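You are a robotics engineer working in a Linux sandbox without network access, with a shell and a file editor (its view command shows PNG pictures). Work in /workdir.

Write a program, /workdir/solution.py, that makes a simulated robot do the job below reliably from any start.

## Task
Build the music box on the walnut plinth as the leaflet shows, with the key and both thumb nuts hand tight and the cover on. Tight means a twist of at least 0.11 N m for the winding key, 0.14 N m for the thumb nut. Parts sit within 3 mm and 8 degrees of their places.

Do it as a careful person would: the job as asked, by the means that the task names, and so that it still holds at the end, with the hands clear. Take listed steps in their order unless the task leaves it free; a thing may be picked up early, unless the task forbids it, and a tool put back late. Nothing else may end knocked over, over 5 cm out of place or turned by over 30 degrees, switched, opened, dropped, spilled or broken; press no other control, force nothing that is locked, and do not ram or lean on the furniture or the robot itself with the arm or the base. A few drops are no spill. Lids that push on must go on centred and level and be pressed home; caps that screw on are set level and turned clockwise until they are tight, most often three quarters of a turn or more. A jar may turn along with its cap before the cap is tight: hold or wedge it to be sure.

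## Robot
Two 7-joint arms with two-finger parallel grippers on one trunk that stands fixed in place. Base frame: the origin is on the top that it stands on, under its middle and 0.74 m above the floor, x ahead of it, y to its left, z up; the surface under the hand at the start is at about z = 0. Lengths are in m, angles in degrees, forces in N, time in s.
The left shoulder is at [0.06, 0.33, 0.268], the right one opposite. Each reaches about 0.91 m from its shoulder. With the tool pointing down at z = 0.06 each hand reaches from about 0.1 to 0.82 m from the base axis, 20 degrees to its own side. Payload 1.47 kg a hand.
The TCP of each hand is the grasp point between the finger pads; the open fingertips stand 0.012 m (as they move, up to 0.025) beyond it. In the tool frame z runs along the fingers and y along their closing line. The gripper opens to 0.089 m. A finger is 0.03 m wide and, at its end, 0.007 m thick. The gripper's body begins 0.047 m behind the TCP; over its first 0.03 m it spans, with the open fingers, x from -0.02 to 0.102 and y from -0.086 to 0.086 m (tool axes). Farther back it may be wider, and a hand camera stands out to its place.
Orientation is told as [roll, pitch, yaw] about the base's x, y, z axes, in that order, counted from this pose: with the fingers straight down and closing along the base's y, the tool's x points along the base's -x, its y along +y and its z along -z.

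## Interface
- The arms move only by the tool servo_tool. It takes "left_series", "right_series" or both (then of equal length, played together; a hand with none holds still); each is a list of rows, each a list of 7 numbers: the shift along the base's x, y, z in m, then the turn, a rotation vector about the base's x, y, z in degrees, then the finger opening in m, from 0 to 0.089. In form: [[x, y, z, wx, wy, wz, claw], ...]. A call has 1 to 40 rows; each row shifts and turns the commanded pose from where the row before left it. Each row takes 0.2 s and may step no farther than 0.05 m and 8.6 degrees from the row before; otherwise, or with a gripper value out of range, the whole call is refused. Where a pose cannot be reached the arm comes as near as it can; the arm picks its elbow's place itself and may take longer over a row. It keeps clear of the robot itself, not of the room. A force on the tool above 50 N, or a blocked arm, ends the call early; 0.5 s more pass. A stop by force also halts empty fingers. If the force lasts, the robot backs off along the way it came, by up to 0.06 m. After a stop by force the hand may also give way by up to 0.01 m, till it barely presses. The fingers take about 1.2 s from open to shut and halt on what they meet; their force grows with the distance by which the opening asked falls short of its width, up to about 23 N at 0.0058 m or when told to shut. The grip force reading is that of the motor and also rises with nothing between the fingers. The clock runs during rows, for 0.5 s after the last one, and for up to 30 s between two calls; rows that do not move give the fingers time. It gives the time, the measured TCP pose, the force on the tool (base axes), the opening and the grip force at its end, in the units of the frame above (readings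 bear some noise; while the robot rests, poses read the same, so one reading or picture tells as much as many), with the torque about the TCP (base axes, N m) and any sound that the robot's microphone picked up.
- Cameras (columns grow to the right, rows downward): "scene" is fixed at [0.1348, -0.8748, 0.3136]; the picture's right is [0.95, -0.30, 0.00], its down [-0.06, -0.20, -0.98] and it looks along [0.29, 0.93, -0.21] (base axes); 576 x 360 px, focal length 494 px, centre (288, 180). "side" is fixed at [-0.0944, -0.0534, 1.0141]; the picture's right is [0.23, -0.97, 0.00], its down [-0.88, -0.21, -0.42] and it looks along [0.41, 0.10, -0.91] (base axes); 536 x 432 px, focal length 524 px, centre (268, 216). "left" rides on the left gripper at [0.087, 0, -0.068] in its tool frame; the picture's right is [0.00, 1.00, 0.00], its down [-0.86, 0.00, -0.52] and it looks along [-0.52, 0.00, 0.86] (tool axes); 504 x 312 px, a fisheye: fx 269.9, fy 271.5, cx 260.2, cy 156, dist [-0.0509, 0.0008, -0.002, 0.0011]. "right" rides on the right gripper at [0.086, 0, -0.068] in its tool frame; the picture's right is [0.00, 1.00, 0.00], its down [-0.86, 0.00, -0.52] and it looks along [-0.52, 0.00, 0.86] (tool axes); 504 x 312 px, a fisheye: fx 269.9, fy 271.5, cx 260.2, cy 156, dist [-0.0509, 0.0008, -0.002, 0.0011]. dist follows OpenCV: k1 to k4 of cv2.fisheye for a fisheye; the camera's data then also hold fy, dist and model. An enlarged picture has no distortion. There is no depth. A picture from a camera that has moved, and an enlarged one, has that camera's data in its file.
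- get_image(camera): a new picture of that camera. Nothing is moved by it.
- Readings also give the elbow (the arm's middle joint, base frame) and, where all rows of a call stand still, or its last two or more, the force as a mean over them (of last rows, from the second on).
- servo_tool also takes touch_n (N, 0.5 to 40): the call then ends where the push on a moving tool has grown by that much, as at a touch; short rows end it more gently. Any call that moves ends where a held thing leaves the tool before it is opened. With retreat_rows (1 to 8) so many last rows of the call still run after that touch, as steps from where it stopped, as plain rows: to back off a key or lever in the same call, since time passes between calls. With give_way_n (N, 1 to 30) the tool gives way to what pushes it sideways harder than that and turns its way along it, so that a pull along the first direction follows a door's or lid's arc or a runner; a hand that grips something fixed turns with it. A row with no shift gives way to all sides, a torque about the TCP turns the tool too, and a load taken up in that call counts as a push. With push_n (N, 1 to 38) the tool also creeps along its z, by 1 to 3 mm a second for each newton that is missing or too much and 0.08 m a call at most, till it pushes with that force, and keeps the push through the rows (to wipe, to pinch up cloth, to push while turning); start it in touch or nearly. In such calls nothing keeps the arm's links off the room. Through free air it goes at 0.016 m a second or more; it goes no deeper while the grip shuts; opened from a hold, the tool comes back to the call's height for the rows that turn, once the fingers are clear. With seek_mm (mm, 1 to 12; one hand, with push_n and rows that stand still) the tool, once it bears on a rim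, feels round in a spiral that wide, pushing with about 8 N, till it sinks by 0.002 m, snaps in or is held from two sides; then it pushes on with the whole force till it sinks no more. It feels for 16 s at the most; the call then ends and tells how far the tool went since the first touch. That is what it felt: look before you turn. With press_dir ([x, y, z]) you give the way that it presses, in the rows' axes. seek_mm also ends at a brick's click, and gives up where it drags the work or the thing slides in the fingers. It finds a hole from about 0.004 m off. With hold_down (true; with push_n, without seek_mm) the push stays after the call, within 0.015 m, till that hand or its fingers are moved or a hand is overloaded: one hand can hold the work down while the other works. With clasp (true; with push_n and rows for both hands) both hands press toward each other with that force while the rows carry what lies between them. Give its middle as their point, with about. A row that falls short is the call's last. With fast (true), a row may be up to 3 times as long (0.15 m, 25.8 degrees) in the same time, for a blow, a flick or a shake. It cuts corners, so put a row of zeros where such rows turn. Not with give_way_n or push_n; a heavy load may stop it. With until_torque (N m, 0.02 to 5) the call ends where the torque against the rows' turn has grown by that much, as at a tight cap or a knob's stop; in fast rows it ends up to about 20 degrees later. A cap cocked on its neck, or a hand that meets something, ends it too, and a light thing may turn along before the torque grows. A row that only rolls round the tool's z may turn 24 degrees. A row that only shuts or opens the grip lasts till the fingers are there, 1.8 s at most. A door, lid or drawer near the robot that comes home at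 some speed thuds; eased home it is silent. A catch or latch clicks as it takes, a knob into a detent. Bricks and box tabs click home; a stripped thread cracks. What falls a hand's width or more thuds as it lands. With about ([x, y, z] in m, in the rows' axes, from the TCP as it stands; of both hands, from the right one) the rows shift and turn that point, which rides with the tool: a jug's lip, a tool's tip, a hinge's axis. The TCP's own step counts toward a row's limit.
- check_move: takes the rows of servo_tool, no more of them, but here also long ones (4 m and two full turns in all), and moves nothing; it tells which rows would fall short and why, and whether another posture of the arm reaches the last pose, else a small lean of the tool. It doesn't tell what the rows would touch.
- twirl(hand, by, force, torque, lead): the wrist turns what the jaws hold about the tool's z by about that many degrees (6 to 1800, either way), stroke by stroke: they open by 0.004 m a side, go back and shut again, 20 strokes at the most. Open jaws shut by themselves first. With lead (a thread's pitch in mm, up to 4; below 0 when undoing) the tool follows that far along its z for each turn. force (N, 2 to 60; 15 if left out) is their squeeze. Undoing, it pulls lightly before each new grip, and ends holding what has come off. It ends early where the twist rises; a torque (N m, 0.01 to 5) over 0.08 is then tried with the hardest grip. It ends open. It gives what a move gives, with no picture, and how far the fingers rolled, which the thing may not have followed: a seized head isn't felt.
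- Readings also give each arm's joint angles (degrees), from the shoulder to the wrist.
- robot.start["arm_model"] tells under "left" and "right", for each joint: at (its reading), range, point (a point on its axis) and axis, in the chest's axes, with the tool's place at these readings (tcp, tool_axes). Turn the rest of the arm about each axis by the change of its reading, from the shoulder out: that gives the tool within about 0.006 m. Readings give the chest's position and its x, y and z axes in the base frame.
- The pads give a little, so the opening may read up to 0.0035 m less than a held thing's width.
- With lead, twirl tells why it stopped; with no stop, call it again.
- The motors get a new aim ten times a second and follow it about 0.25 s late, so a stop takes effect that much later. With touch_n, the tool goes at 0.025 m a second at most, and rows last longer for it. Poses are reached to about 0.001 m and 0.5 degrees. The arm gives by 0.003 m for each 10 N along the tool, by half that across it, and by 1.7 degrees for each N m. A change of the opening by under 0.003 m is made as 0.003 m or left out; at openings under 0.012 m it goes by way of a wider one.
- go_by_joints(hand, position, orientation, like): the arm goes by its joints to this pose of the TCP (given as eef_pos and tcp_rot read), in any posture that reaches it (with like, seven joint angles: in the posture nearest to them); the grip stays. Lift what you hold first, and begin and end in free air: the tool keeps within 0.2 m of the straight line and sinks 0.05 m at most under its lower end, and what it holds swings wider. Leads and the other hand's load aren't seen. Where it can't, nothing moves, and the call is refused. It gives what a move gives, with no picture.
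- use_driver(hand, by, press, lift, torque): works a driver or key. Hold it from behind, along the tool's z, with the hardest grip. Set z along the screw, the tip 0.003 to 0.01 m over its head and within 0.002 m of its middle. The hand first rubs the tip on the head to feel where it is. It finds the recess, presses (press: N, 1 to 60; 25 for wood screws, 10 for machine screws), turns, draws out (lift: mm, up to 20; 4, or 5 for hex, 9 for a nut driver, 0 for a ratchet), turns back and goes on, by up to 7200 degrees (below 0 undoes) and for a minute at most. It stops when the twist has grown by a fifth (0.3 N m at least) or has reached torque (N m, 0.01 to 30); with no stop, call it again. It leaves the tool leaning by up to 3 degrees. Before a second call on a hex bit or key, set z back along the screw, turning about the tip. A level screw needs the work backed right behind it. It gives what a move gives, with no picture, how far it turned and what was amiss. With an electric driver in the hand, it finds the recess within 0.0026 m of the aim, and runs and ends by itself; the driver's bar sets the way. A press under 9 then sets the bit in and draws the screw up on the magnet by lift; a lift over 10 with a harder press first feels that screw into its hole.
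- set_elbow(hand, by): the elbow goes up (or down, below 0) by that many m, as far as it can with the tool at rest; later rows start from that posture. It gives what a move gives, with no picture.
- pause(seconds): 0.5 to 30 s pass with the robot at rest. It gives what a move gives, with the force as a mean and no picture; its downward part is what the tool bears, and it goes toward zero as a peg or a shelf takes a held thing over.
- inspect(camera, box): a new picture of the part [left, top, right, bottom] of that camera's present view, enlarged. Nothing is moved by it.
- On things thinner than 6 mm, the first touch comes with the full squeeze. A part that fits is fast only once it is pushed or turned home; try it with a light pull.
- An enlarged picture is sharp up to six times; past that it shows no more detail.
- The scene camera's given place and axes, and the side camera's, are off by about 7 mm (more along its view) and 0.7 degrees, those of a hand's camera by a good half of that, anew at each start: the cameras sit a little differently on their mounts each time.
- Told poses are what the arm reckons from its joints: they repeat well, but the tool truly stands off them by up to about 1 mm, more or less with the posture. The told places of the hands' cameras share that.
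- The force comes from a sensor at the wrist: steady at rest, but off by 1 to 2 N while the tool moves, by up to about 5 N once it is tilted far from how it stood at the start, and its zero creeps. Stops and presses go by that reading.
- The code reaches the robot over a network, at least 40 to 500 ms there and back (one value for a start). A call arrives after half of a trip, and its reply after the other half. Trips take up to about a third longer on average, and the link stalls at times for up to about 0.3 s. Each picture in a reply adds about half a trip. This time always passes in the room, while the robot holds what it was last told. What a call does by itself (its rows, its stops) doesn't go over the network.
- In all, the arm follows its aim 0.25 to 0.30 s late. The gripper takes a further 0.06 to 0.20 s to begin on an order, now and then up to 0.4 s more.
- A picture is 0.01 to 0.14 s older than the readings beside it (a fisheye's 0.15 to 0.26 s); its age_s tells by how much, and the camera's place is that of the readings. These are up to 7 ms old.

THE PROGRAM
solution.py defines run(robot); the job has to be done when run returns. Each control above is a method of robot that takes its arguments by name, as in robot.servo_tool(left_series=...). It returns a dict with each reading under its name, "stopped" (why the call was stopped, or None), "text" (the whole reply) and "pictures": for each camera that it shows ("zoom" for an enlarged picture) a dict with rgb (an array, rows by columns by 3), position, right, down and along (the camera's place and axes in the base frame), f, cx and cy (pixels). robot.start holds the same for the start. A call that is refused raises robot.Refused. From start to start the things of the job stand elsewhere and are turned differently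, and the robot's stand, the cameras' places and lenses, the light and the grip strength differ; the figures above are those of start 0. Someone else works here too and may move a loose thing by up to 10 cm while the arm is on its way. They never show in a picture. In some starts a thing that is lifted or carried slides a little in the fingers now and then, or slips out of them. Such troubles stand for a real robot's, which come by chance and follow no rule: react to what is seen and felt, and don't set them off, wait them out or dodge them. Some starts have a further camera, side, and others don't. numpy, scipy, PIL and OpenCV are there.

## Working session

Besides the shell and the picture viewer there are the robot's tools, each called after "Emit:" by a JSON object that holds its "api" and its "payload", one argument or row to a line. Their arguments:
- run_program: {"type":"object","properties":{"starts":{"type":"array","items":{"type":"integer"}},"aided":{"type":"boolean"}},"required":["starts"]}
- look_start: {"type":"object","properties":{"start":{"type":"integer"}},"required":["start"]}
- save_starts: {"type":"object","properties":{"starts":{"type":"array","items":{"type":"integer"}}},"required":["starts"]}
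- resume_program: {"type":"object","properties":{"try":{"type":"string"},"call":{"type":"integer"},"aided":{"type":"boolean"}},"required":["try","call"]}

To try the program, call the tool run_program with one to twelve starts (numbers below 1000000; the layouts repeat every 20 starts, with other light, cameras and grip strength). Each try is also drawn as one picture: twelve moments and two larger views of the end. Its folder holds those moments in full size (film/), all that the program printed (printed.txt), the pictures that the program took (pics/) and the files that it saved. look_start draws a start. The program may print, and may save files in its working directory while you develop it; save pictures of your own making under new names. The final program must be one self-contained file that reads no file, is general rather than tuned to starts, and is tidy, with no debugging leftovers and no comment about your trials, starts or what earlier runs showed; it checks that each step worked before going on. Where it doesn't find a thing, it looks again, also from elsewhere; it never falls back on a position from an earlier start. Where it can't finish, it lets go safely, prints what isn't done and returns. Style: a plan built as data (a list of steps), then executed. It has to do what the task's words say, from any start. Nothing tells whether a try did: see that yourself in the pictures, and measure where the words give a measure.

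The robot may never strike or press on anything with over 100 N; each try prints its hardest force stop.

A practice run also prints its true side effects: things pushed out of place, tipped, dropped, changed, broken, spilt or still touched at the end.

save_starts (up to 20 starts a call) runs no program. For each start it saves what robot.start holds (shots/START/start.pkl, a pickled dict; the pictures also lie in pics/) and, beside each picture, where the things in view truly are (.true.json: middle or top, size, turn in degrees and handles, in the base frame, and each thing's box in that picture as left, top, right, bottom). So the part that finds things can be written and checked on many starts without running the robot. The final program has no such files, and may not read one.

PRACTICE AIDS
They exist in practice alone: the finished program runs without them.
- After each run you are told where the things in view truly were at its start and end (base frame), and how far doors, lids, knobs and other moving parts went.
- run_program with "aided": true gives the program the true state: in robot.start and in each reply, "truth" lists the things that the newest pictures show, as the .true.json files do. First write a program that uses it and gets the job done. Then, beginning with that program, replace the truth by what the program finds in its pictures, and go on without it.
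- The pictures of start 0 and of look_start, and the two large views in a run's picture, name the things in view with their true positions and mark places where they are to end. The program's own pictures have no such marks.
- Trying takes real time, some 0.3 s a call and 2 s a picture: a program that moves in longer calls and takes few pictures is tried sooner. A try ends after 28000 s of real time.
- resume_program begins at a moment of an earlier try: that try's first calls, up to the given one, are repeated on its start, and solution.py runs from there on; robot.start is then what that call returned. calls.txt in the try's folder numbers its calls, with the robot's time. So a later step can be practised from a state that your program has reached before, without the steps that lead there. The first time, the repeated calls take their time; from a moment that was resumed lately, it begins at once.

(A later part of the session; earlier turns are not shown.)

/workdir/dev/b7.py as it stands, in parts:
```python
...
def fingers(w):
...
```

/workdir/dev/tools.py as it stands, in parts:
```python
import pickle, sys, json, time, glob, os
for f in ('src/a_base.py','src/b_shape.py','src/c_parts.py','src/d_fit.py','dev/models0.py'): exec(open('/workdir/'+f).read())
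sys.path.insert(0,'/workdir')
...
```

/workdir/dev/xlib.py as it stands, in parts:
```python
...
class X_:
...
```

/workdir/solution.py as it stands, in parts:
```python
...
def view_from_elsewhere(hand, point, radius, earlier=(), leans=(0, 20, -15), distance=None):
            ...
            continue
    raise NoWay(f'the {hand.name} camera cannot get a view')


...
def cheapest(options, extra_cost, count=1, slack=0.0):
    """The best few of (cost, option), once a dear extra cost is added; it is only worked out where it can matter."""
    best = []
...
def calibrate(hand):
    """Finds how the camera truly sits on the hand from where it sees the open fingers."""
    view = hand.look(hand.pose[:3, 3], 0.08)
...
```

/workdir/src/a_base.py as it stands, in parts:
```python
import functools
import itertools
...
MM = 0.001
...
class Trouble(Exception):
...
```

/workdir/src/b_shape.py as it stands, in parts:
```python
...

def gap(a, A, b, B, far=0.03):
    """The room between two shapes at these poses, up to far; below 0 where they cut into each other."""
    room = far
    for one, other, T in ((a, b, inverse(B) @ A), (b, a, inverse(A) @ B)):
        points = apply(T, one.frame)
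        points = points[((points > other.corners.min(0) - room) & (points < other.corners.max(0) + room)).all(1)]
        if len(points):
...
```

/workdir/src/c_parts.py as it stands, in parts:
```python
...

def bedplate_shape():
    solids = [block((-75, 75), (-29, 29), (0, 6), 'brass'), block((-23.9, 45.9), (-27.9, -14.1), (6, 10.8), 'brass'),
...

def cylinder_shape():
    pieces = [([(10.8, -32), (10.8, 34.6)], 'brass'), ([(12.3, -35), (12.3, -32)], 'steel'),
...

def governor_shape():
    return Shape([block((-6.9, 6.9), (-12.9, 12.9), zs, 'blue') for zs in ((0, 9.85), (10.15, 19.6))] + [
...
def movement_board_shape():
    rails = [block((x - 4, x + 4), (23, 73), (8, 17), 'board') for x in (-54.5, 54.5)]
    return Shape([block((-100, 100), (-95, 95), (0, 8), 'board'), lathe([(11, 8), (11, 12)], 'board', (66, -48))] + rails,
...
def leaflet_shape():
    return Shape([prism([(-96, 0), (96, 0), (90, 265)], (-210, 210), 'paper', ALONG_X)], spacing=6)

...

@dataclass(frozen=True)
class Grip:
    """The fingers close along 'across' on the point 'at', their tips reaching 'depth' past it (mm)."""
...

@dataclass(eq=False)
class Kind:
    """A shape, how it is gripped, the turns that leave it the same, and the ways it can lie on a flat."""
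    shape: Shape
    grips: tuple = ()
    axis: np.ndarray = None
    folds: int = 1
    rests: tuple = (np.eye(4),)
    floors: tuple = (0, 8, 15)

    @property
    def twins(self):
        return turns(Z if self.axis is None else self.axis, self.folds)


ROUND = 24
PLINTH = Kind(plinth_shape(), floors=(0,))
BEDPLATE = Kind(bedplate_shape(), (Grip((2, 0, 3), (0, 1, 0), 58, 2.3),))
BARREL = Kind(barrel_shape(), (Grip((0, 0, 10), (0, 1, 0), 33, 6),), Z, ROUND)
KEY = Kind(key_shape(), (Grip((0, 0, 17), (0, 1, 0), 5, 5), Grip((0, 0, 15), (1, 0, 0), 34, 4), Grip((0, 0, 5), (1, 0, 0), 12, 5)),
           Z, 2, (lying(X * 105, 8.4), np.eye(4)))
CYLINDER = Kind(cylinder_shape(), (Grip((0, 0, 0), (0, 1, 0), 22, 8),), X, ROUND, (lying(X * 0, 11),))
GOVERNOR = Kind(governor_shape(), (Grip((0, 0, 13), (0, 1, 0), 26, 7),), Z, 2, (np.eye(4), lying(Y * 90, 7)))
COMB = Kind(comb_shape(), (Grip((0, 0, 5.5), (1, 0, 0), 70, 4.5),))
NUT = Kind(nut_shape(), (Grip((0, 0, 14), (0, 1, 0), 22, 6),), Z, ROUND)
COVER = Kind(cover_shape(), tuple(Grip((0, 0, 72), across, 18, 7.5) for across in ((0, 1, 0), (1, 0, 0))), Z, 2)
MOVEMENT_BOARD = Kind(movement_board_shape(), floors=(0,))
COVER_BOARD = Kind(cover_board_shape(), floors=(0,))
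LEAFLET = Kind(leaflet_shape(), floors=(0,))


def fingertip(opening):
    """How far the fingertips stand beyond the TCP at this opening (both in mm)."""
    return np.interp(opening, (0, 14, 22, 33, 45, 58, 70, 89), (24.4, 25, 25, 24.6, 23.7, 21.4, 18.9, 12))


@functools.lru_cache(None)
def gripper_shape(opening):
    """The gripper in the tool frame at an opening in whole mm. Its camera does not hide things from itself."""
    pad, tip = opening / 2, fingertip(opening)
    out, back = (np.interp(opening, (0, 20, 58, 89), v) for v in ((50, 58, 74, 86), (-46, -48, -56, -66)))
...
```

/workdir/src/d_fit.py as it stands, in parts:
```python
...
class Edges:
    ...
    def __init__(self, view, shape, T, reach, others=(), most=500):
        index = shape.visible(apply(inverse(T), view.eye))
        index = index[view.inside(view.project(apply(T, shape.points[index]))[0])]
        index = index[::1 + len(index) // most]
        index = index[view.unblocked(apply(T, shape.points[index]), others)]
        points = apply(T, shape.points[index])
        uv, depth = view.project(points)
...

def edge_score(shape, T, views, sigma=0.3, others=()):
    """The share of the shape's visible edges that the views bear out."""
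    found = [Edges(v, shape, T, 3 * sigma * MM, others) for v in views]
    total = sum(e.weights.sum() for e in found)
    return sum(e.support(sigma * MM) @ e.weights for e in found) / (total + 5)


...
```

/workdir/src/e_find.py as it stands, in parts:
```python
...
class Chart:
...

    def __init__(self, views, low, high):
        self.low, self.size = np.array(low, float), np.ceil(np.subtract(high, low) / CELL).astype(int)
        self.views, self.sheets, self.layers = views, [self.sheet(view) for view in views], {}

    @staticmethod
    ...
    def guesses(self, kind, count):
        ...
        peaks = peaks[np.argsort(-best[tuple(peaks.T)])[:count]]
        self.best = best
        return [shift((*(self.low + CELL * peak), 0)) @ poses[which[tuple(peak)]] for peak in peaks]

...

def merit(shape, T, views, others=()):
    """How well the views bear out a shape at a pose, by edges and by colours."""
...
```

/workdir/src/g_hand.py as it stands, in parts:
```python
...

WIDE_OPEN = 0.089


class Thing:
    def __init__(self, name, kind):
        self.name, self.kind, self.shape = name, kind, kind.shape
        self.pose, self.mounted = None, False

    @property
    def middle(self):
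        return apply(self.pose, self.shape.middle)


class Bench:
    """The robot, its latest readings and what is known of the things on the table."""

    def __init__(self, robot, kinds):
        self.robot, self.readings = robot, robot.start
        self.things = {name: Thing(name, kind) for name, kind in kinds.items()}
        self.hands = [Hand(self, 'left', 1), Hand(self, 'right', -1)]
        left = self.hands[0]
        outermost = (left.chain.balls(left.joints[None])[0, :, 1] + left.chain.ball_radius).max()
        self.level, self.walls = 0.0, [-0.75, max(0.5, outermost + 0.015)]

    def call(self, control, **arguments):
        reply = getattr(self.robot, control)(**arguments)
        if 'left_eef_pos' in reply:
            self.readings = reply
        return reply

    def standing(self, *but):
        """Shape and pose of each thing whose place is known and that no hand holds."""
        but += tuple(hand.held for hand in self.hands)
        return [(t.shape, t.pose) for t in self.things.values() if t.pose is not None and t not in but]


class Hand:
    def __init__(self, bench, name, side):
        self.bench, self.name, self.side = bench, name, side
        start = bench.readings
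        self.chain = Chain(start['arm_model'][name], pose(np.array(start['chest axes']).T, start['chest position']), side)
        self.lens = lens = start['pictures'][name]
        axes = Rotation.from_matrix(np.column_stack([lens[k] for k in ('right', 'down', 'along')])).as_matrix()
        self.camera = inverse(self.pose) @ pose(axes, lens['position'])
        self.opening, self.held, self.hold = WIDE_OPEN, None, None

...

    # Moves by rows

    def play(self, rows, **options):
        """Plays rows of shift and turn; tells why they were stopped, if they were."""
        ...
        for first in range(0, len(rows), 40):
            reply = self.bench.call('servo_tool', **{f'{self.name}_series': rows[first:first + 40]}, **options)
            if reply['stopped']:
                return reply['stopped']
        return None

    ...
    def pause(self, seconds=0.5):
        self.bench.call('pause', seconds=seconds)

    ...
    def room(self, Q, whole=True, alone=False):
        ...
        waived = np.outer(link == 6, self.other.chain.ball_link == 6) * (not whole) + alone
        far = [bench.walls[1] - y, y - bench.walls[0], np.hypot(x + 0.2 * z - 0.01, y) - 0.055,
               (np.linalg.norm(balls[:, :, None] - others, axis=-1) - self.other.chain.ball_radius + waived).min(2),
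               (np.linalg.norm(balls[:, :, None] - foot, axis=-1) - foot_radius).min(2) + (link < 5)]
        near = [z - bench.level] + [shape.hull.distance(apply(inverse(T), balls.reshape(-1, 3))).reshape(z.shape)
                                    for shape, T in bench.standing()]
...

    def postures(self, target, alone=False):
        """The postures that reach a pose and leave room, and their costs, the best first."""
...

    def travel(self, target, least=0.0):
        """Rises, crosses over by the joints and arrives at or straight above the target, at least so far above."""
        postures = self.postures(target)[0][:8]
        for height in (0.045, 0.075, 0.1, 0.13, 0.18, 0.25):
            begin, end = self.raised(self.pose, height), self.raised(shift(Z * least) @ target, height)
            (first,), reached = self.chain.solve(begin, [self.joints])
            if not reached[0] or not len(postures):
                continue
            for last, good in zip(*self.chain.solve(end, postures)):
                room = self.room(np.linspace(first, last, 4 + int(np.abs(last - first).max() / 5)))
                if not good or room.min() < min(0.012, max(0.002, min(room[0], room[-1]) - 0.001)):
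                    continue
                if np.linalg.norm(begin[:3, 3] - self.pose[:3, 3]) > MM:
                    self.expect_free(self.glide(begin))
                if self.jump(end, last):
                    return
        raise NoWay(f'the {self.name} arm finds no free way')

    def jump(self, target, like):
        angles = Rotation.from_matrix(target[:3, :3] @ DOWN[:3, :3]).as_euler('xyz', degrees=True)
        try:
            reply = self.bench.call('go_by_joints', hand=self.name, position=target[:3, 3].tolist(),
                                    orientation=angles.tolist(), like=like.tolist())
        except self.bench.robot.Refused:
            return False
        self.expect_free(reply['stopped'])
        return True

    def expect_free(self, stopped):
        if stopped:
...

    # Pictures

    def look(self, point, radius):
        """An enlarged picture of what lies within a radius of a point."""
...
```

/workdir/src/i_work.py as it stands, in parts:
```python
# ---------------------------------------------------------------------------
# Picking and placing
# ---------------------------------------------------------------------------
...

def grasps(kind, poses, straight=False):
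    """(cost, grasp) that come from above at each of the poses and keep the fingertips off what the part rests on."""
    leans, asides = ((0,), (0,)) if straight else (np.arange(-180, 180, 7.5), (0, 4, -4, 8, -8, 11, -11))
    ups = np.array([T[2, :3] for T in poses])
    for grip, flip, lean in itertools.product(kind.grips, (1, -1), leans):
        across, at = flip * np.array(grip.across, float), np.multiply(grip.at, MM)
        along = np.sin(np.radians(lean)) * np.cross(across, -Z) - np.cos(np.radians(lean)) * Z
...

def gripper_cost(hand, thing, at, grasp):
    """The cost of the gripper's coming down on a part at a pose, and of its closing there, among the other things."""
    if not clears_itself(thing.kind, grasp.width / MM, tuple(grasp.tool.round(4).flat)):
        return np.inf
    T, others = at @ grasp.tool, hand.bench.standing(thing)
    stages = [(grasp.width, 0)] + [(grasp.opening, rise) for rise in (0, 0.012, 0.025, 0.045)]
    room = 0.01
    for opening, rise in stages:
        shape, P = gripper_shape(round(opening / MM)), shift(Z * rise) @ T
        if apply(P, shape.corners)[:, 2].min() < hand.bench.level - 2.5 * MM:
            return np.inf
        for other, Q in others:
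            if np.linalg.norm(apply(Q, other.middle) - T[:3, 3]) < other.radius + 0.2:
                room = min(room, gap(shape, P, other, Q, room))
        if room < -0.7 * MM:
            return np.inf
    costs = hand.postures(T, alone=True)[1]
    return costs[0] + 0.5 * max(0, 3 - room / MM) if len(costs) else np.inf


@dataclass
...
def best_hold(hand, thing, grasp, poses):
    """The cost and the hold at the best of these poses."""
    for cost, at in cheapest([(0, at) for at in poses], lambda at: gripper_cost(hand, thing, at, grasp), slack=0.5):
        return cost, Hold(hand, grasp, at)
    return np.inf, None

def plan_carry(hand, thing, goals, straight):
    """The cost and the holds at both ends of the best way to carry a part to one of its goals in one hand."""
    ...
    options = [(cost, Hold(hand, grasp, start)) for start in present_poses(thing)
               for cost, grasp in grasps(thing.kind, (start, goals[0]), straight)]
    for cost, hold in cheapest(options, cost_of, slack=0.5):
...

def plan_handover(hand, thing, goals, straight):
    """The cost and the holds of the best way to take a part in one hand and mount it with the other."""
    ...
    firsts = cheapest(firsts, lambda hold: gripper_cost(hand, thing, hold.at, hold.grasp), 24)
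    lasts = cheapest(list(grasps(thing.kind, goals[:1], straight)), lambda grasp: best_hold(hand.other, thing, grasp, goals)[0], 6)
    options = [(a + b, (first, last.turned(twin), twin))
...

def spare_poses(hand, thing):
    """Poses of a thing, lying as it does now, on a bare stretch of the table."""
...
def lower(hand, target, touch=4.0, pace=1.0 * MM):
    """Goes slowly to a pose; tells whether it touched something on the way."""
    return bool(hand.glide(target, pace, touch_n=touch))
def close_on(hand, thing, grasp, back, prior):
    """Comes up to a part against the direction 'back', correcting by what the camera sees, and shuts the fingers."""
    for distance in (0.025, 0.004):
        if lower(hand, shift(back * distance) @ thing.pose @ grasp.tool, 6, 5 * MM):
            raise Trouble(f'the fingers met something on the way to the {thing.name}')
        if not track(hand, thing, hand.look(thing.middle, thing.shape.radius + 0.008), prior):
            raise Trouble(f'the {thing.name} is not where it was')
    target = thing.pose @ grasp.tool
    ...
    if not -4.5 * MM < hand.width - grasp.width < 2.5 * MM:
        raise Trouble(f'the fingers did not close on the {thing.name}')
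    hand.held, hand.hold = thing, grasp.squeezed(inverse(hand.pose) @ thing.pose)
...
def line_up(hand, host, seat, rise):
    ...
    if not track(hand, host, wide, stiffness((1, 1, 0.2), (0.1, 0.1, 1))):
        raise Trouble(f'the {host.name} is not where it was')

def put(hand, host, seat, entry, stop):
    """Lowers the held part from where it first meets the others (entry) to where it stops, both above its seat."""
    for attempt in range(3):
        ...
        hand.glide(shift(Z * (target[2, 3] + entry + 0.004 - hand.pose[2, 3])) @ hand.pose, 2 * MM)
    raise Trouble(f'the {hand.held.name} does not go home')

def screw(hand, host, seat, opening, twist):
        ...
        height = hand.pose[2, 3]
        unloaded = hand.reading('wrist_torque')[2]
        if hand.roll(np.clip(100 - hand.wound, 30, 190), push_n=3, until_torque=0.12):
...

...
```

```bash
cd /workdir; cp -r src src_old; python3 - <<'E'
import re
def sub(path,a,b,count=1):
    s=open(path).read(); assert a in s,(path,a); open(path,'w').write(s.replace(a,b,count))
sub('src/b_shape.py','''def gap(a, A, b, B, far=0.03):''','''def joined(pieces):
    """One shape made of several (shape, pose)."""
    solids = [Solid(apply(T, s.rings) / MM, s.stuff, s.round_sides) for shape, T in pieces for s in shape.solids]
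    return Shape(solids, [(apply(T, rim), normals @ T[:3, :3].T) for shape, T in pieces for rim, normals in shape.rims], 1.5)


def gap(a, A, b, B, far=0.03):''')
sub('src/b_shape.py','''    room = far
    for one''','''    room = far
    if np.linalg.norm(apply(A, a.middle) - apply(B, b.middle)) > a.radius + b.radius + far:
        return room
    for one''')
sub('src/c_parts.py','(90, 265)','(62, 265)')
sub('src/c_parts.py','rails = [block((x - 4, x + 4), (23, 73), (8, 17), \'board\') for x in (-54.5, 54.5)]','rails = [block((x - 5, x + 5), (24, 72), (8, 17), \'board\') for x in (-53, 53)]')
s=open('src/c_parts.py').read()
a=s.index('@dataclass(eq=False)\nclass Kind'); b=s.index('def fingertip')
s=s[:a]+'''@dataclass(eq=False)
class Kind:
    """A shape, how it is gripped, the turns that leave it the same, and the ways it can lie on a flat."""
    shape: Shape
    grips: tuple = ()
    axis: np.ndarray = None
    folds: int = 1
    rests: tuple = (np.eye(4),)

    @property
    def twins(self):
        return turns(Z if self.axis is None else self.axis, self.folds)

    @property
    def floors(self):
        """The heights (mm) that it may lie at; what is not to be gripped stands flat on the table."""
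        return (0, 8, 15, 24, 31) if self.grips else (0,)

    @property
    def lookalikes(self):
        """The turns that leave its outline much the same."""
        rotvecs = 180 * np.eye(3) if self.grips else np.outer((90, 180, 270), Z)
        return [np.eye(4)] + [turn(rotvec, self.shape.middle) for rotvec in rotvecs]


ROUND = 24
UPRIGHT = np.eye(4)
PLINTH = Kind(plinth_shape())
BEDPLATE = Kind(bedplate_shape(), (Grip((2, 0, 3), (0, 1, 0), 58, 2.3),))
BARREL = Kind(barrel_shape(), (Grip((0, 0, 10), (0, 1, 0), 33, 6),), Z, ROUND, (UPRIGHT, lying(X * 180, 16), lying(X * 90, 17)))
KEY = Kind(key_shape(), (Grip((0, 0, 17), (0, 1, 0), 5, 5), Grip((0, 0, 15), (1, 0, 0), 34, 4), Grip((0, 0, 5), (1, 0, 0), 12, 5)),
           Z, 2, (UPRIGHT, lying(X * 105, 8.4)))
CYLINDER = Kind(cylinder_shape(), (Grip((0, 0, 0), (0, 1, 0), 22, 8),), X, ROUND, (lying(X * 0, 11),))
GOVERNOR = Kind(governor_shape(), (Grip((0, 0, 13), (0, 1, 0), 26, 7),), Z, 2, (UPRIGHT, lying(Y * 90, 7), lying(X * 90, 13)))
COMB = Kind(comb_shape(), (Grip((0, 0, 5.5), (1, 0, 0), 70, 4.5),), rests=(UPRIGHT, lying(X * 180, 10), lying(X * 90, 6.8)))
NUT = Kind(nut_shape(), (Grip((0, 0, 14), (0, 1, 0), 22, 4.5),), Z, ROUND, (UPRIGHT, lying(X * 180, 18), lying(X * 90, 11)))
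COVER = Kind(cover_shape(), tuple(Grip((0, 0, 72), across, 18, 7.5) for across in ((0, 1, 0), (1, 0, 0))), Z, 2)

# Everything on the table, in the order in which it is searched for: large things first.
KINDS = {'leaflet': Kind(leaflet_shape()), 'plinth': PLINTH, 'bedplate': BEDPLATE, 'cover': COVER, 'comb': COMB,
         'cylinder': CYLINDER, 'spring barrel': BARREL, 'first thumb nut': NUT, 'second thumb nut': NUT, 'winding key': KEY,
         'governor': GOVERNOR, 'cover board': Kind(cover_board_shape()), 'movement board': Kind(movement_board_shape())}

ARM_FOOT = Shape([lathe([(62, 0), (62, 10)], 'robot'), lathe([(48, 10), (45, 150)], 'robot')], spacing=3)
ROBOT_FEET = [(ARM_FOOT, shift((0.06, 0.33, 0))), (ARM_FOOT, shift((0.06, -0.33, 0))),
              (Shape([lathe([(50, 0), (50, 45)], 'robot')], spacing=3), np.eye(4))]


'''+s[b:]
open('src/c_parts.py','w').write(s)

sub('src/d_fit.py','''        index = index[view.inside(view.project(apply(T, shape.points[index]))[0])]
        index = index[::1 + len(index) // most]
        index = index[view.unblocked(apply(T, shape.points[index]), others)]
''','''        inside = view.inside(view.project(apply(T, shape.points[index]))[0])
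        index = index[inside][::1 + inside.sum() // most]
        unblocked = view.unblocked(apply(T, shape.points[index]), others)
        self.share = inside.mean() * unblocked.mean() if len(index) else 0.0
        index = index[unblocked]
''')
sub('src/d_fit.py','''def edge_score(shape, T, views, sigma=0.3, others=()):
    """The share of the shape's visible edges that the views bear out."""
    found = [Edges(v, shape, T, 3 * sigma * MM, others) for v in views]
    total = sum(e.weights.sum() for e in found)
    return sum(e.support(sigma * MM) @ e.weights for e in found) / (total + 5)
''','''def edge_score(shape, T, views, others=()):
    """The share of the shape's visible edges that the views bear out."""
    found = [Edges(v, shape, T, 0.9 * MM, others) for v in views]
    total = sum(e.weights.sum() for e in found)
    return sum(e.support(0.3 * MM) @ e.weights for e in found) / (total + 5)


def in_sight(shape, T, views, others=()):
    """How much of a shape's outline the views could show, added up."""
    return sum(Edges(v, shape, T, MM, others, 100).share for v in views)
''')

s=open('src/e_find.py').read()
s=s.replace('''    def __init__(self, views, low, high):
        self.low, self.size = np.array(low, float), np.ceil(np.subtract(high, low) / CELL).astype(int)
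        self.views, self.sheets, self.layers = views, [self.sheet(view) for view in views], {}
''','''    def __init__(self, views):
        self.views, self.sheets, self.layers = views, [self.sheet(view) for view in views], {}
        self.low = np.min([low for low, _ in self.sheets], 0)
        self.size = np.max([np.int_((low - self.low) / CELL) + channels[0].shape for low, channels in self.sheets], 0)
''').replace('        self.best = best\n','')
a=s.index('def merit(')
s=s[:a]+'''def merit(shape, T, views, others):
    """How well the views bear out a shape at a pose, by edges and by colours; 0 where it would lie in another thing."""
    body = apply(T, np.vstack([points for _, points, _ in shape.inner_points]))
    buried = np.any([other.hull.distance(apply(inverse(P), body)) < 0 for other, P in others] + [body[:, 2] < -2 * MM], 0)
    if buried.mean() > 0.3:
        return 0.0
    return (edge_score(shape, T, views, others) * (0.4 + 0.6 * stuff_score(shape, T, views, others))
            * min(1.0, 2 * in_sight(shape, T, views, others)))


def refined(kind, starts, views, others):
    """(merit, pose) of a kind of thing, fitted to the views from each of the starting poses, the best first."""
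    shape, found = kind.shape, []
    prior = stiffness(5, 8) if kind.grips else stiffness((5, 5, 0.3), (0.02, 0.02, 6))
    for T in starts:
        middle = apply(T, shape.middle)
        near = [v for v in views if v.inside(v.project(middle)[0], -v.f * shape.radius / v.eye[2])]
        T = fit(shape, T, near, (6, 4, 3, 2, 1.5, 1, 0.7), prior, others)
        found.append((merit(shape, T, near, others), T))
    return sorted(found, key=lambda f: -f[0])


def turned_right(kind, T, views, others):
    """The merit and the pose of whichever of a pose's lookalikes fits best."""
    return refined(kind, [T @ lookalike for lookalike in kind.lookalikes], views, others)[0]
'''
open('src/e_find.py','w').write(s)

s=open('src/g_hand.py').read()
a=s.index('class Thing:'); b=s.index('class Hand:')
s=s[:a]+'''class Thing:
    """A thing on the table: its last pose, whether that still holds, and the places where it was sought in vain."""

    def __init__(self, name, kind):
        self.name, self.kind, self.shape = name, kind, kind.shape
        self.pose, self.known, self.mounted, self.misses = np.eye(4), False, kind is PLINTH, []

    @property
    def middle(self):
        return apply(self.pose, self.shape.middle)


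class Bench:
    """The robot, its latest readings and what is known of the things on the table."""

    def __init__(self, robot):
        self.robot, self.readings = robot, robot.start
        self.things = {name: Thing(name, kind) for name, kind in KINDS.items()}
        self.plinth = self.things['plinth']
        self.hands = [Hand(self, 'left', 1), Hand(self, 'right', -1)]
        left = self.hands[0]
        outermost = (left.chain.balls(left.joints[None])[0, :, 1] + left.chain.ball_radius).max()
        self.sides = (-0.75, max(0.5, outermost + 0.015))
        self.random = np.random.default_rng(0)

    def call(self, control, **arguments):
        try:
            reply = getattr(self.robot, control)(**arguments)
        except self.robot.Refused as refusal:
            raise NoWay(f'{control} was refused: {refusal}') from refusal
        if 'left_eef_pos' in reply:
            self.readings = reply
        return reply

    def standing(self, *but):
        """Shape and pose of each thing whose place is known and that no hand holds."""
        but += tuple(hand.held for hand in self.hands)
        return ROBOT_FEET + [(t.shape, t.pose) for t in self.things.values() if t.known and t not in but]

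    def group(self, thing):
        """The things that move when this one does."""
        if thing.mounted and thing.kind in (PLINTH, BEDPLATE):
            return [t for t in self.things.values() if t.mounted]
        return [thing]

    def place(self, thing, T):
        moved = T @ inverse(thing.pose)
        for t in self.group(thing):
            t.pose, t.known = moved @ t.pose, True

    def forget(self, thing):
        for t in self.group(thing):
            t.known = False

    def looks(self, thing):
        """What a thing looks like, the plinth with all that is on it, and the other things that may hide it."""
        if thing is not self.plinth:
            return thing.kind, self.standing(thing)
        group = self.group(thing)
        return Kind(joined([(t.shape, inverse(thing.pose) @ t.pose) for t in group])), self.standing(*group)


'''+s[b:]
s=s.replace('self.opening, self.held, self.hold = WIDE_OPEN, None, None','self.opening, self.held, self.hold, self.gripped, self.parked = WIDE_OPEN, None, None, 0.0, False')
s=s.replace('''    # Moves by rows

''','''    def move(self, control, **arguments):
        """Calls a control, watching over the load; tells why it was stopped, if it was."""
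        stopped, self.parked = self.bench.call(control, **arguments)['stopped'], False
        if self.held and ('left the tool' in (stopped or '') or self.width < 0.4 * self.gripped):
            thing = self.release()
            thing.pose[2, 3], thing.known = 0, False
            raise Trouble(f'the {thing.name} slipped out of the fingers')
        return stopped

    def release(self):
        """Notes that the load is no longer held."""
        thing, self.held = self.held, None
        thing.pose = self.pose @ self.hold
        return thing

    # Moves by rows

''')
s=s.replace('''            reply = self.bench.call('servo_tool', **{f'{self.name}_series': rows[first:first + 40]}, **options)
            if reply['stopped']:
                return reply['stopped']
''','''            stopped = self.move('servo_tool', **{f'{self.name}_series': rows[first:first + 40]}, **options)
            if stopped:
                return stopped
''')
s=s.replace('''        self.bench.call('pause', seconds=seconds)''','''        self.move('pause', seconds=seconds)''')
s=s.replace('far = [bench.walls[1] - y, y - bench.walls[0],','far = [bench.sides[1] - y, y - bench.sides[0],')
a=s.index('        near = [z - bench.level]'); b=s.index('    def postures(')
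s=s[:a]+'''        near = [z] + [shape.hull.distance(apply(inverse(T), balls.reshape(-1, 3))).reshape(z.shape) for shape, T in bench.standing()]
        return (np.minimum(np.min(far, 0), np.min(near, 0) + (link == 6) * (not whole)) - radius).min(1)

    def load_clears(self, Q):
        """Whether the load, if there is one, stays well off the table and the things on it in all these postures."""
        if not self.held:
            return True
        load, standing = self.held.shape, self.bench.standing()
        return all(apply(T, load.corners)[:, 2].min() > MARGIN
                   and all(gap(load, T, shape, P, MARGIN) >= MARGIN for shape, P in standing)
                   for T in self.chain.tools(Q) @ self.hold)

'''+s[b:]
a=s.index('    def travel('); b=s.index('    def expect_free(')
s=s[:a]+'''    def travel(self, target, least=0.0):
        """Rises, crosses over by the joints and arrives at or straight above the target, at least so far above."""
        postures = self.postures(target)[0][:8]
        for height in (0.045, 0.075) * bool(self.held) + (OVERHEAD, 0.14, 0.19, 0.26):
            begin, end = self.raised(self.pose, height), self.raised(shift(Z * least) @ target, height)
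            (first,), reached = self.chain.solve(begin, [self.joints])
            if not reached[0] or not len(postures):
                continue
            for last, good in zip(*self.chain.solve(end, postures)):
                path = np.linspace(first, last, 4 + int(np.abs(last - first).max() / 3))
                room = self.room(path)
                if good and room.min() >= np.clip(min(room[0], room[-1]) - MM, 2 * MM, MARGIN) and self.load_clears(path):
                    self.expect_free(self.glide(begin))
                    if self.jump(end, last):
                        return
        raise NoWay(f'the {self.name} arm finds no free way')

    def jump(self, target, like):
        angles = Rotation.from_matrix(target[:3, :3] @ DOWN[:3, :3]).as_euler('xyz', degrees=True)
        try:
            self.expect_free(self.move('go_by_joints', hand=self.name, position=target[:3, 3].tolist(),
                                       orientation=angles.tolist(), like=like.tolist()))
        except NoWay:
            return False
        return True

'''+s[b:]
s=s.replace('''    # Pictures

''','''    def park(self):
        """Gets out of the other arm's way; a load is kept low."""
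        spot = (0.36, 0.34 * self.side, 0.1) if self.held else (0.3, 0.36 * self.side, 0.55)
        for yaw in (-20, 40, -80) * (not self.parked):
            try:
                self.travel(shift(spot) @ turn(Z * yaw * self.side) @ DOWN)
            except NoWay:
                self.glide(shift(Z * 0.04) @ self.pose, 5 * MM, touch_n=10)
            else:
                self.parked = True
                return

    # Pictures

''')
s=s.replace('WIDE_OPEN = 0.089\n','WIDE_OPEN = 0.089\nOVERHEAD = 0.105    # nothing that lies about is this tall\nMARGIN = 0.012\n')
open('src/g_hand.py','w').write(s)
E
cat > src/h_look.py <<'E'


# ---------------------------------------------------------------------------
# Looking at things
# ---------------------------------------------------------------------------

SURE, FAIR, FAINT = 0.4, 0.3, 0.18

# The points that the table is surveyed round: first its far side, where the tall leaflet stands, from high up.
FAR_SIDE = ((0.55, 0.12), (0.55, -0.12))
NEAR_SIDE = ((0.4, -0.13), (0.41, -0.38), (0.2, -0.38), (0.16, -0.13), (0.16, 0.13), (0.19, 0.33), (0.4, 0.33), (0.4, 0.1))


def cheapest(options, extra_cost, count=1, slack=0.0):
    """The best few of (cost, option), once a dear extra cost is added; it is only worked out where it can matter."""
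    best = []
    for cost, option in sorted(options, key=lambda o: o[0]):
        if len(best) == count and cost + slack >= best[-1][0]:
            break
        cost += extra_cost(option)
        if cost < np.inf:
            best = sorted(best + [(cost, option)], key=lambda o: o[0])[:count]
    return best


def posture_cost(hand, T):
    Q, costs = hand.postures(T)
    return (costs + np.abs(Q - hand.joints).max(1) / 200).min() if len(Q) else np.inf


def by_nearness(bench, point):
    """The hands, the one that is handier for a point first."""
    return sorted(bench.hands, key=lambda hand: np.linalg.norm(hand.chain.shoulder - point) + 0.15 * hand.parked)


def view_by(hand, point, radius, distance, leans, earlier):
    """Takes the hand's camera to a place unlike the earlier views' and looks at what lies round a point."""
    bench, options = hand.bench, []
    for yaw, lean in itertools.product(range(0, 360, 30), leans):
        T = turn(Z * yaw) @ turn(Y * lean) @ DOWN
        camera = T @ hand.camera
        back = -camera[:3, 2]
        T = shift(point + distance * back - camera[:3, 3]) @ T
        T = shift(back * (hand.raised(T, OVERHEAD + MM) - T)[2, 3] / back[2]) @ T
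        alike = sum(max(0, 120 - np.linalg.norm(turn_between(camera, view.camera))) for view in earlier)
        sight = point + np.linspace(0.03, 0.15, 13)[:, None] * back
        hidden = any(shape.hull.distance(apply(inverse(P), sight)).min() < 0 for shape, P in bench.standing()
                     if np.linalg.norm(apply(P, shape.middle) - point) > 0.01)
        options.append((alike / 20 + 3 * hidden + (lean != leans[0]) + bench.random.random(), T))
    for _, T in cheapest(options, lambda T: posture_cost(hand, T), 4, 0.5):
        try:
            hand.travel(T)
        except NoWay:
            continue
        hand.open_to(WIDE_OPEN)
        return hand.look(point, radius)
    raise NoWay(f'the {hand.name} camera cannot get a view')


def views_of(bench, point, radius, distance, leans, count):
    """Views of a point from several sides, taken by a free hand."""
    for hand in by_nearness(bench, point):
        if not hand.held:
            hand.other.park()
            views = []
            try:
                while len(views) < count:
                    views.append(view_by(hand, point, radius, distance, leans, views))
                return views
            except NoWay:
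                continue
    raise NoWay('neither camera can get a view')


def overlook(bench, point, distance=0.36, count=1):
    return views_of(bench, np.array([*point[:2], 0]), 0.56 * distance, distance, (30, 20, 10, 0), count)


def calibrate(hand):
    """Finds how the camera truly sits on the hand from where it sees the open fingers."""
    hand.open_to(WIDE_OPEN)
    view = hand.look(hand.pose[:3, 3], 0.08)
    view.blockers = []
    seen = fit(OPEN_FINGERS, hand.pose, [view], (10, 7, 5, 3, 2, 1, 0.7, 0.5), stiffness(6, 1))
    if edge_score(OPEN_FINGERS, seen, [view]) < SURE:
        return False
    hand.camera = inverse(seen) @ view.camera
    return True


def is_doubtful(bench, thing, views):
    """Whether the views should show a thing at its place and do not."""
    kind, others = bench.looks(thing)
    return in_sight(kind.shape, thing.pose, views, others) > 0.5 and refined(kind, [thing.pose], views, others)[0][0] < FAIR


def take_stock(bench, views, names=KINDS):
    """Searches the views for the things whose places are unknown or doubtful."""
    chart, held = Chart(views), [hand.held for hand in bench.hands]
    things = [t for t in map(bench.things.get, names) if t not in held and (t is bench.plinth or not t.mounted)]
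    sought = [(t, t.known) for t in things if not t.known or is_doubtful(bench, t, views)]
    for thing, _ in sought:
        bench.forget(thing)
    for thing, was_known in sought:
        kind, others = bench.looks(thing)
        options = [(max(FAINT, refined(kind, [thing.pose], views, others)[0][0] + 0.08), thing.pose)] if was_known else [(FAINT, None)]
        for _, T in refined(kind, chart.guesses(kind, 8), views, others)[:3]:
            score, T = turned_right(kind, T, views, others)
            middle = apply(T, thing.shape.middle)
            if not was_known or np.linalg.norm(middle - thing.middle) < 0.16:
                options.append((score * 0.6 ** sum(np.linalg.norm(middle - miss) < 0.012 for miss in thing.misses), T))
        T = max(options, key=lambda option: option[0])[1]
        if T is not None:
            bench.place(thing, T)


def survey(bench):
    """Looks over the whole table."""
    views = []
    for spots, distance, names in ((FAR_SIDE, 0.5, ['leaflet']), (NEAR_SIDE, 0.36, KINDS)):
        for spot in spots:
            with contextlib.suppress(NoWay):
                views += overlook(bench, spot + bench.random.uniform(-0.015, 0.015, 2), distance)
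        take_stock(bench, views, names)


def look_round(bench, thing):
    """Looks over the place where a thing was last, and its neighbours."""
    take_stock(bench, overlook(bench, thing.middle, count=2))


def study(bench, thing):
    """Measures a thing's pose from close by; tells whether it is there."""
    kind, others = bench.looks(thing)
    radius = thing.shape.radius + 0.02
    views = views_of(bench, thing.middle, radius, 0.16 + 0.7 * radius, (0, 20, -15), 2)
    T = refined(kind, [thing.pose] + Chart(views).guesses(kind, 3), views, others)[0][1]
    score, T = turned_right(kind, T, views, others)
    if score < FAIR:
        thing.misses.append(thing.middle)
        return False
    bench.place(thing, T)
    return True


def locate(bench, thing):
    """Measures a thing's pose, searching ever more widely if it is not where it was."""
    lead = bench.plinth if thing.mounted else thing
    for search in (look_round, look_round, survey, survey):
        if thing.known and study(bench, thing):
            return
        bench.forget(lead)
        search(bench, lead) if search is look_round else search(bench)
    if not (thing.known and study(bench, thing)):
        raise Trouble(f'the {thing.name} is not found')


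def track(hand, thing, radius, prior):
    """Corrects a thing's pose from one more view; tells whether it is there."""
    view = hand.look(thing.middle, radius)
    others = hand.bench.standing(thing) + ([(hand.held.shape, hand.pose @ hand.hold)] if hand.held else [])
    T = fit(thing.shape, thing.pose, [view], (3, 2, 1, 0.7), prior, others)
    if edge_score(thing.shape, T, [view], others) < SURE:
        return False
    hand.bench.place(thing, T)
    return True


def look_at_load(hand):
    """Measures how the held thing sits in the fingers, where it may have slid or swung."""
    shape, tool = hand.held.shape, hand.pose
    view = hand.look(apply(tool @ hand.hold, shape.middle), shape.radius + 0.01)
    prior, pads = stiffness((1, 0.15, 1.5), (0.5, 4, 0.5), tool[:3, :3]), Z * (fingertip(hand.width / MM) - 5) * MM
    options = []
    for slide, swing in itertools.product((0, 3, 6), (0, 5, -5, 12, -12)):
        T = fit(shape, tool @ shift(Z * slide * MM) @ turn(Y * swing, pads) @ hand.hold, [view], (3, 2, 1, 0.7), prior)
        options.append((edge_score(shape, T, [view]) - 0.03 * bool(slide or swing), T))
    score, T = max(options, key=lambda option: option[0])
    if score < FAIR:
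        raise Trouble(f'the {hand.held.name} is not seen in the fingers')
    hand.hold = inverse(tool) @ T
E
sed -i 's/^import functools/import contextlib\nimport functools/' src/a_base.py
python3 - <<'E'
s=open('/workdir/src/i_work.py').read()
s=s[:s.index('def spare_poses')]
s=s.replace('# Picking and placing','# Choosing grasps')
s=s.replace('''def grasps(kind, poses, straight=False):
    """(cost, grasp) that come from above at each of the poses and keep the fingertips off what the part rests on."""
    leans, asides = ((0,), (0,)) if straight else (np.arange(-180, 180, 7.5), (0, 4, -4, 8, -8, 11, -11))
    ups = np.array([T[2, :3] for T in poses])
    for grip, flip, lean in itertools.product(kind.grips, (1, -1), leans):
''','''def grasps(kind, poses, straight=False):
    """(cost, grasp) that come from above at each of the poses and keep the fingertips off what the part rests on."""
    grips, leans, asides = (kind.grips[:1], (0,), (0,)) if straight else (kind.grips, np.arange(-180, 180, 7.5), (0, 4, -4, 8, -8, 11, -11))
    ups = np.array([T[2, :3] for T in poses])
    for grip, flip, lean in itertools.product(grips, (1, -1), leans):
''')
a=s.index('def gripper_cost'); b=s.index('@dataclass\nclass Hold')
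s=s[:a]+'''def gripper_cost(hand, thing, at, grasp):
    """The cost of the gripper's coming down on a part at a pose, and of its closing there, among the other things."""
    if not hand.held and not clears_itself(thing.kind, grasp.width / MM, tuple(grasp.tool.round(4).flat)):
        return np.inf
    T, others = at @ grasp.tool, hand.bench.standing(thing)
    stages = [(grasp.width, 0.001)] + [(grasp.opening, rise) for rise in (0.001, 0.012, 0.025, 0.045, 0.07)]
    room = 0.003
    for opening, rise in stages:
        shape, P = gripper_shape(round(opening / MM)), shift(Z * rise) @ T
        if apply(P, shape.corners)[:, 2].min() < -2 * MM:
            return np.inf
        for other, Q in others:
            room = gap(shape, P, other, Q, room)
            if room < -0.5 * MM:
                return np.inf
    costs = hand.postures(T, alone=True)[1]
    return costs[0] + 0.5 * (3 - room / MM) if len(costs) else np.inf


'''+s[b:]
s=s.replace('''    for cost, at in cheapest([(0, at) for at in poses], lambda at: gripper_cost(hand, thing, at, grasp), slack=0.5):
''','''    tilts = [angle((at @ grasp.tool)[:3, 2], -Z) for at in poses]
    options = [((tilt - min(tilts)) / 10, at) for tilt, at in zip(tilts, poses) if tilt < 60]
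    for cost, at in cheapest(options, lambda at: gripper_cost(hand, thing, at, grasp), slack=0.5):
''')
s=s.replace('def plan_carry(hand, thing, goals, straight):','def plan_carry(hand, thing, goals):').replace('(start, goals[0]), straight)','(start, goals[0]))')
s=s.replace('def plan_handover(hand, thing, goals, straight):','def plan_handover(hand, thing, goals):').replace('goals[:1], straight)','goals[:1])')
s+='''def spare_poses(hand, thing, rests):
    """Poses in which a thing rests on a bare stretch of the table."""
    spots = np.array([(x, y * hand.side, 0) for x in np.arange(0.18, 0.44, 0.01) for y in np.arange(-0.1, 0.36, 0.01)])
    clear = [shape.hull.distance(apply(inverse(T), spots + 0.005 * Z)) for shape, T in hand.bench.standing(thing)]
    clear.append(np.linalg.norm((spots - hand.chain.shoulder)[:, :2], axis=1) - 0.16)
    room = np.minimum(np.min(clear, 0), thing.shape.radius + 0.04)
    spot = spots[np.argmax(room - 0.05 * np.linalg.norm(spots - thing.middle, axis=1))]
    twins = thing.kind.twins[::max(1, thing.kind.folds // 12)]
    poses = [rest @ twin for rest in rests for twin in (twins[:1] if rest is UPRIGHT else twins)]
    return [shift(spot) @ T @ shift(apply(P, thing.shape.middle) * (-1, -1, 0)) @ P for P in poses for T in turns(Z, 12)]


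def plan_fetch(bench, thing, goals):
    """The holds of the best way to bring a part to a goal: in one hand, else from hand to hand."""
    plans = [(np.inf, None)]
    for (planner, extra), hand in itertools.product(((plan_carry, 0), (plan_handover, 3)), by_nearness(bench, thing.middle)):
        cost, holds = planner(hand, thing, goals)
        plans.append((cost + extra + bench.random.random(), holds))
        if min(cost for cost, _ in plans) < 7 + extra:
            break
    return min(plans, key=lambda plan: plan[0])[1]


def plan_shift(bench, thing):
    """The holds of a way to move a part to a bare place, from where it is easier to take."""
    for rest, hand in itertools.product(thing.kind.rests, by_nearness(bench, thing.middle)):
        holds = plan_carry(hand, thing, spare_poses(hand, thing, [rest])[:12])[1]
        if holds:
            return holds
    raise Trouble(f'neither hand can take the {thing.name}')


def plan_upright(bench, thing):
    """The best hold on a mounted part along its axis."""
    options = [(cost + 2 * rank, Hold(hand, grasp, at)) for rank, hand in enumerate(by_nearness(bench, thing.middle))
               for at in present_poses(thing) for cost, grasp in grasps(thing.kind, [at], straight=True)]
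    for _, hold in cheapest(options, lambda hold: gripper_cost(hold.hand, thing, hold.at, hold.grasp), slack=0.5):
        return hold
    raise Trouble(f'neither hand can get at the {thing.name}')
'''
open('/workdir/src/i_grasp.py','w').write(s)
E
rm src/i_work.py
cat > src/j_moves.py <<'E'


# ---------------------------------------------------------------------------
# Picking, placing and turning
# ---------------------------------------------------------------------------

class Moved(Trouble):
    """The work is not where it was."""


def lower(hand, target, touch=4.0, pace=1.0 * MM):
    """Goes slowly to a pose; tells whether it touched something on the way."""
    return bool(hand.glide(target, pace, touch_n=touch))


def back_off(hand, back, distance=0.05):
    hand.glide(shift(back * distance) @ hand.pose, 5 * MM, touch_n=12)


def close_on(hand, thing, grasp, back, prior):
    """Comes up to a part against the direction 'back', correcting by what the camera sees, and shuts the fingers."""
    try:
        for distance in (0.025, 0.004):
            if lower(hand, shift(back * distance) @ thing.pose @ grasp.tool, 6, 5 * MM):
                raise Trouble(f'the fingers met something on the way to the {thing.name}')
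            if not track(hand, thing, thing.shape.radius + 0.008, prior):
                raise Trouble(f'the {thing.name} is not where it was')
        target = thing.pose @ grasp.tool
        hand.settle(shift(back * 0.004) @ target)
        if not lower(hand, target):
            hand.settle(target)
        hand.open_to(0)
        if not -4.5 * MM < hand.width - grasp.width < 2.5 * MM:
            raise Trouble(f'the fingers did not close on the {thing.name}')
    except Trouble:
        hand.open_to(grasp.opening)
        back_off(hand, back)
        raise


def take_hold(hand, thing, grasp):
    hand.held, hand.hold, hand.gripped = thing, grasp.squeezed(inverse(hand.pose) @ thing.pose), hand.width


def grip(hold, thing):
    """Comes down on a standing part and shuts the fingers on it."""
    hand, thing.pose = hold.hand, hold.at
    hand.other.park()
    hand.travel(hold.tool, 0.04)
    hand.open_to(hold.grasp.opening)
    close_on(hand, thing, hold.grasp, Z, stiffness((0.6, 0.6, 0.3), 0.6))


def pick(hold, thing):
    hand = hold.hand
    grip(hold, thing)
    take_hold(hand, thing, hold.grasp)
    if lower(hand, shift(Z * 0.02) @ hand.pose, 12, 4 * MM):
        let_go(hand)
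        raise Trouble(f'the {thing.name} is stuck')
    look_at_load(hand)


def hand_over(giver, taker):
    thing = giver.hand.held
    giver.hand.go(giver.at @ inverse(giver.hand.hold))
    look_at_load(giver.hand)
    thing.pose = giver.hand.pose @ giver.hand.hold
    taker.hand.open_to(taker.grasp.opening)
    taker.hand.go(thing.pose @ taker.grasp.tool @ shift(Z * -0.09))
    close_on(taker.hand, thing, taker.grasp, -taker.tool[:3, 2], stiffness(1, 0.6))
    giver.hand.held = None
    take_hold(taker.hand, thing, taker.grasp)
    giver.hand.open_to(giver.grasp.opening)
    giver.hand.glide(giver.hand.pose @ shift(Z * -0.09), 0.01)
    giver.hand.park()
    look_at_load(taker.hand)


def let_go(hand):
    hand.release()
    hand.open_to(hand.width + 0.011)
    back_off(hand, Z)


def aim(hand, goals):
    """The best of the goals for the load as it now sits in the fingers."""
    grasp = Grasp(inverse(hand.hold), hand.width + MM, hand.width + 0.011, None)
    hold = best_hold(hand, hand.held, grasp, goals)[1]
    if hold is None:
        raise Trouble(f'the {hand.held.name} cannot be put there as it is held')
    return hold.at


def put_aside(hand):
    """Sets the load down on a bare stretch of the table."""
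    hand.other.park()
    goal = aim(hand, spare_poses(hand, hand.held, hand.held.kind.rests))
    hand.travel(goal @ inverse(hand.hold), 0.02)
    lower(hand, shift(Z * 0.004) @ goal @ inverse(hand.hold), 4, 4 * MM)
    lower(hand, shift(Z * -0.003) @ goal @ inverse(hand.hold), 2.5, 0.5 * MM)
    let_go(hand)


def height_over(hand, host, seat):
    return (hand.pose @ hand.hold)[2, 3] - (host.pose @ seat)[2, 3]


def line_up(hand, host, seat, rise):
    """Looks at the load and at its host, brings the load straight above its seat and lowers it to that height."""
    look_at_load(hand)
    if not track(hand, host, 0.09, stiffness((1, 1, 0.2), (0.1, 0.1, 1))):
        raise Moved(f'the {host.name} is not where it was')
    target, middle = host.pose @ seat @ inverse(hand.hold), hand.hold[:3, 3]
    for height in (max(rise, height_over(hand, host, seat)), rise):
        hand.expect_free(hand.glide(shift(Z * height) @ target, 4 * MM, middle, touch_n=6))
    hand.settle(shift(Z * rise) @ target, middle)


def put(hand, host, seat, entry, stop):
    """Lowers the held part from where it first meets the others (entry) to where it stops, both above its seat."""
    line_up(hand, host, seat, entry + 0.005)
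    for _ in range(3):
        line_up(hand, host, seat, entry + 0.002)
        for touch in (4, 4, 6, 9):
            touched = lower(hand, shift(Z * (stop - 0.003 - height_over(hand, host, seat))) @ hand.pose, touch, 0.6 * MM)
            if not touched or height_over(hand, host, seat) < stop + 2 * MM:
                return
            force = hand.reading('force') * (1, 1, 0)
            hand.glide(shift(np.round(force / max(1.0, np.abs(force).max())) * MM) @ hand.pose)
        if lower(hand, shift(Z * (entry + 0.005 - height_over(hand, host, seat))) @ hand.pose, 14, 2 * MM):
            return
    raise Trouble(f'the {hand.held.name} does not go home')


def twirl(hand, twist):
    """Runs a knurled nut down its thread until it resists with this twist (N m)."""
    for _ in range(6):
        stopped = hand.move('twirl', hand=hand.name, by=1440, force=15, torque=twist, lead=1.0)
        if 'rose to the torque' in (stopped or ''):
            return True
    return False


def wind(hand, twist):
    """Turns a winged key clockwise, half a turn at a stroke, until it resists with this twist (N m)."""
    for _ in range(20):
        height, unloaded = hand.pose[2, 3], hand.reading('wrist_torque')[2]
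        if hand.roll(np.clip(100 - hand.wound, 30, 190), push_n=3, until_torque=0.12):
            for _ in range(8):
                hand.roll(6)
                hand.pause()
                if abs(hand.reading('wrist_torque')[2] - unloaded) > twist:
                    return True
        upright = align(hand.pose[:3, 2], -Z, hand.pose[:3, 3]) @ hand.pose
        upright[2, 3] = height - 0.4 * MM
        hand.open_to(0.045)
        hand.glide(upright)
        hand.roll(-180, 20)
        hand.open_to(0)
    return False
E
cat > src/k_plan.py <<'E'


# ---------------------------------------------------------------------------
# The steps. An attempt at one ends with its check, and raises Trouble if that fails.
# ---------------------------------------------------------------------------

@dataclass
class Calibrate:
    hand: int

    def __str__(self):
        return f'calibrating the {("left", "right")[self.hand]} camera'

    def attempt(self, bench):
        hand = bench.hands[self.hand]
        if not calibrate(hand):
            hand.other.park()
            view_by(hand, np.array([bench.random.uniform(0.2, 0.35), 0.15 * hand.side, 0]), 0.2, 0.4, (0, 20), [])
            if not calibrate(hand):
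                raise Trouble('the fingers are not seen')


class Survey:
    def __str__(self):
        return 'finding the plinth and the parts'

    def attempt(self, bench):
        survey(bench)
        locate(bench, bench.plinth)


@dataclass
class Mount:
    """Sets a part on its seat on the host. From the seat up (mm): entry is where it first meets
    the others, stop is where it comes to rest if it is not turned. It is pressed home with press (N)."""
    part: str
    host: str
    at: tuple
    entry: float
    stop: float = 0
    press: float = 8

    def __str__(self):
        return f'mounting the {self.part}'

    def goals(self, bench):
        kind = bench.things[self.part].kind
        seat = bench.things[self.host].pose @ shift(np.multiply(self.at, MM))
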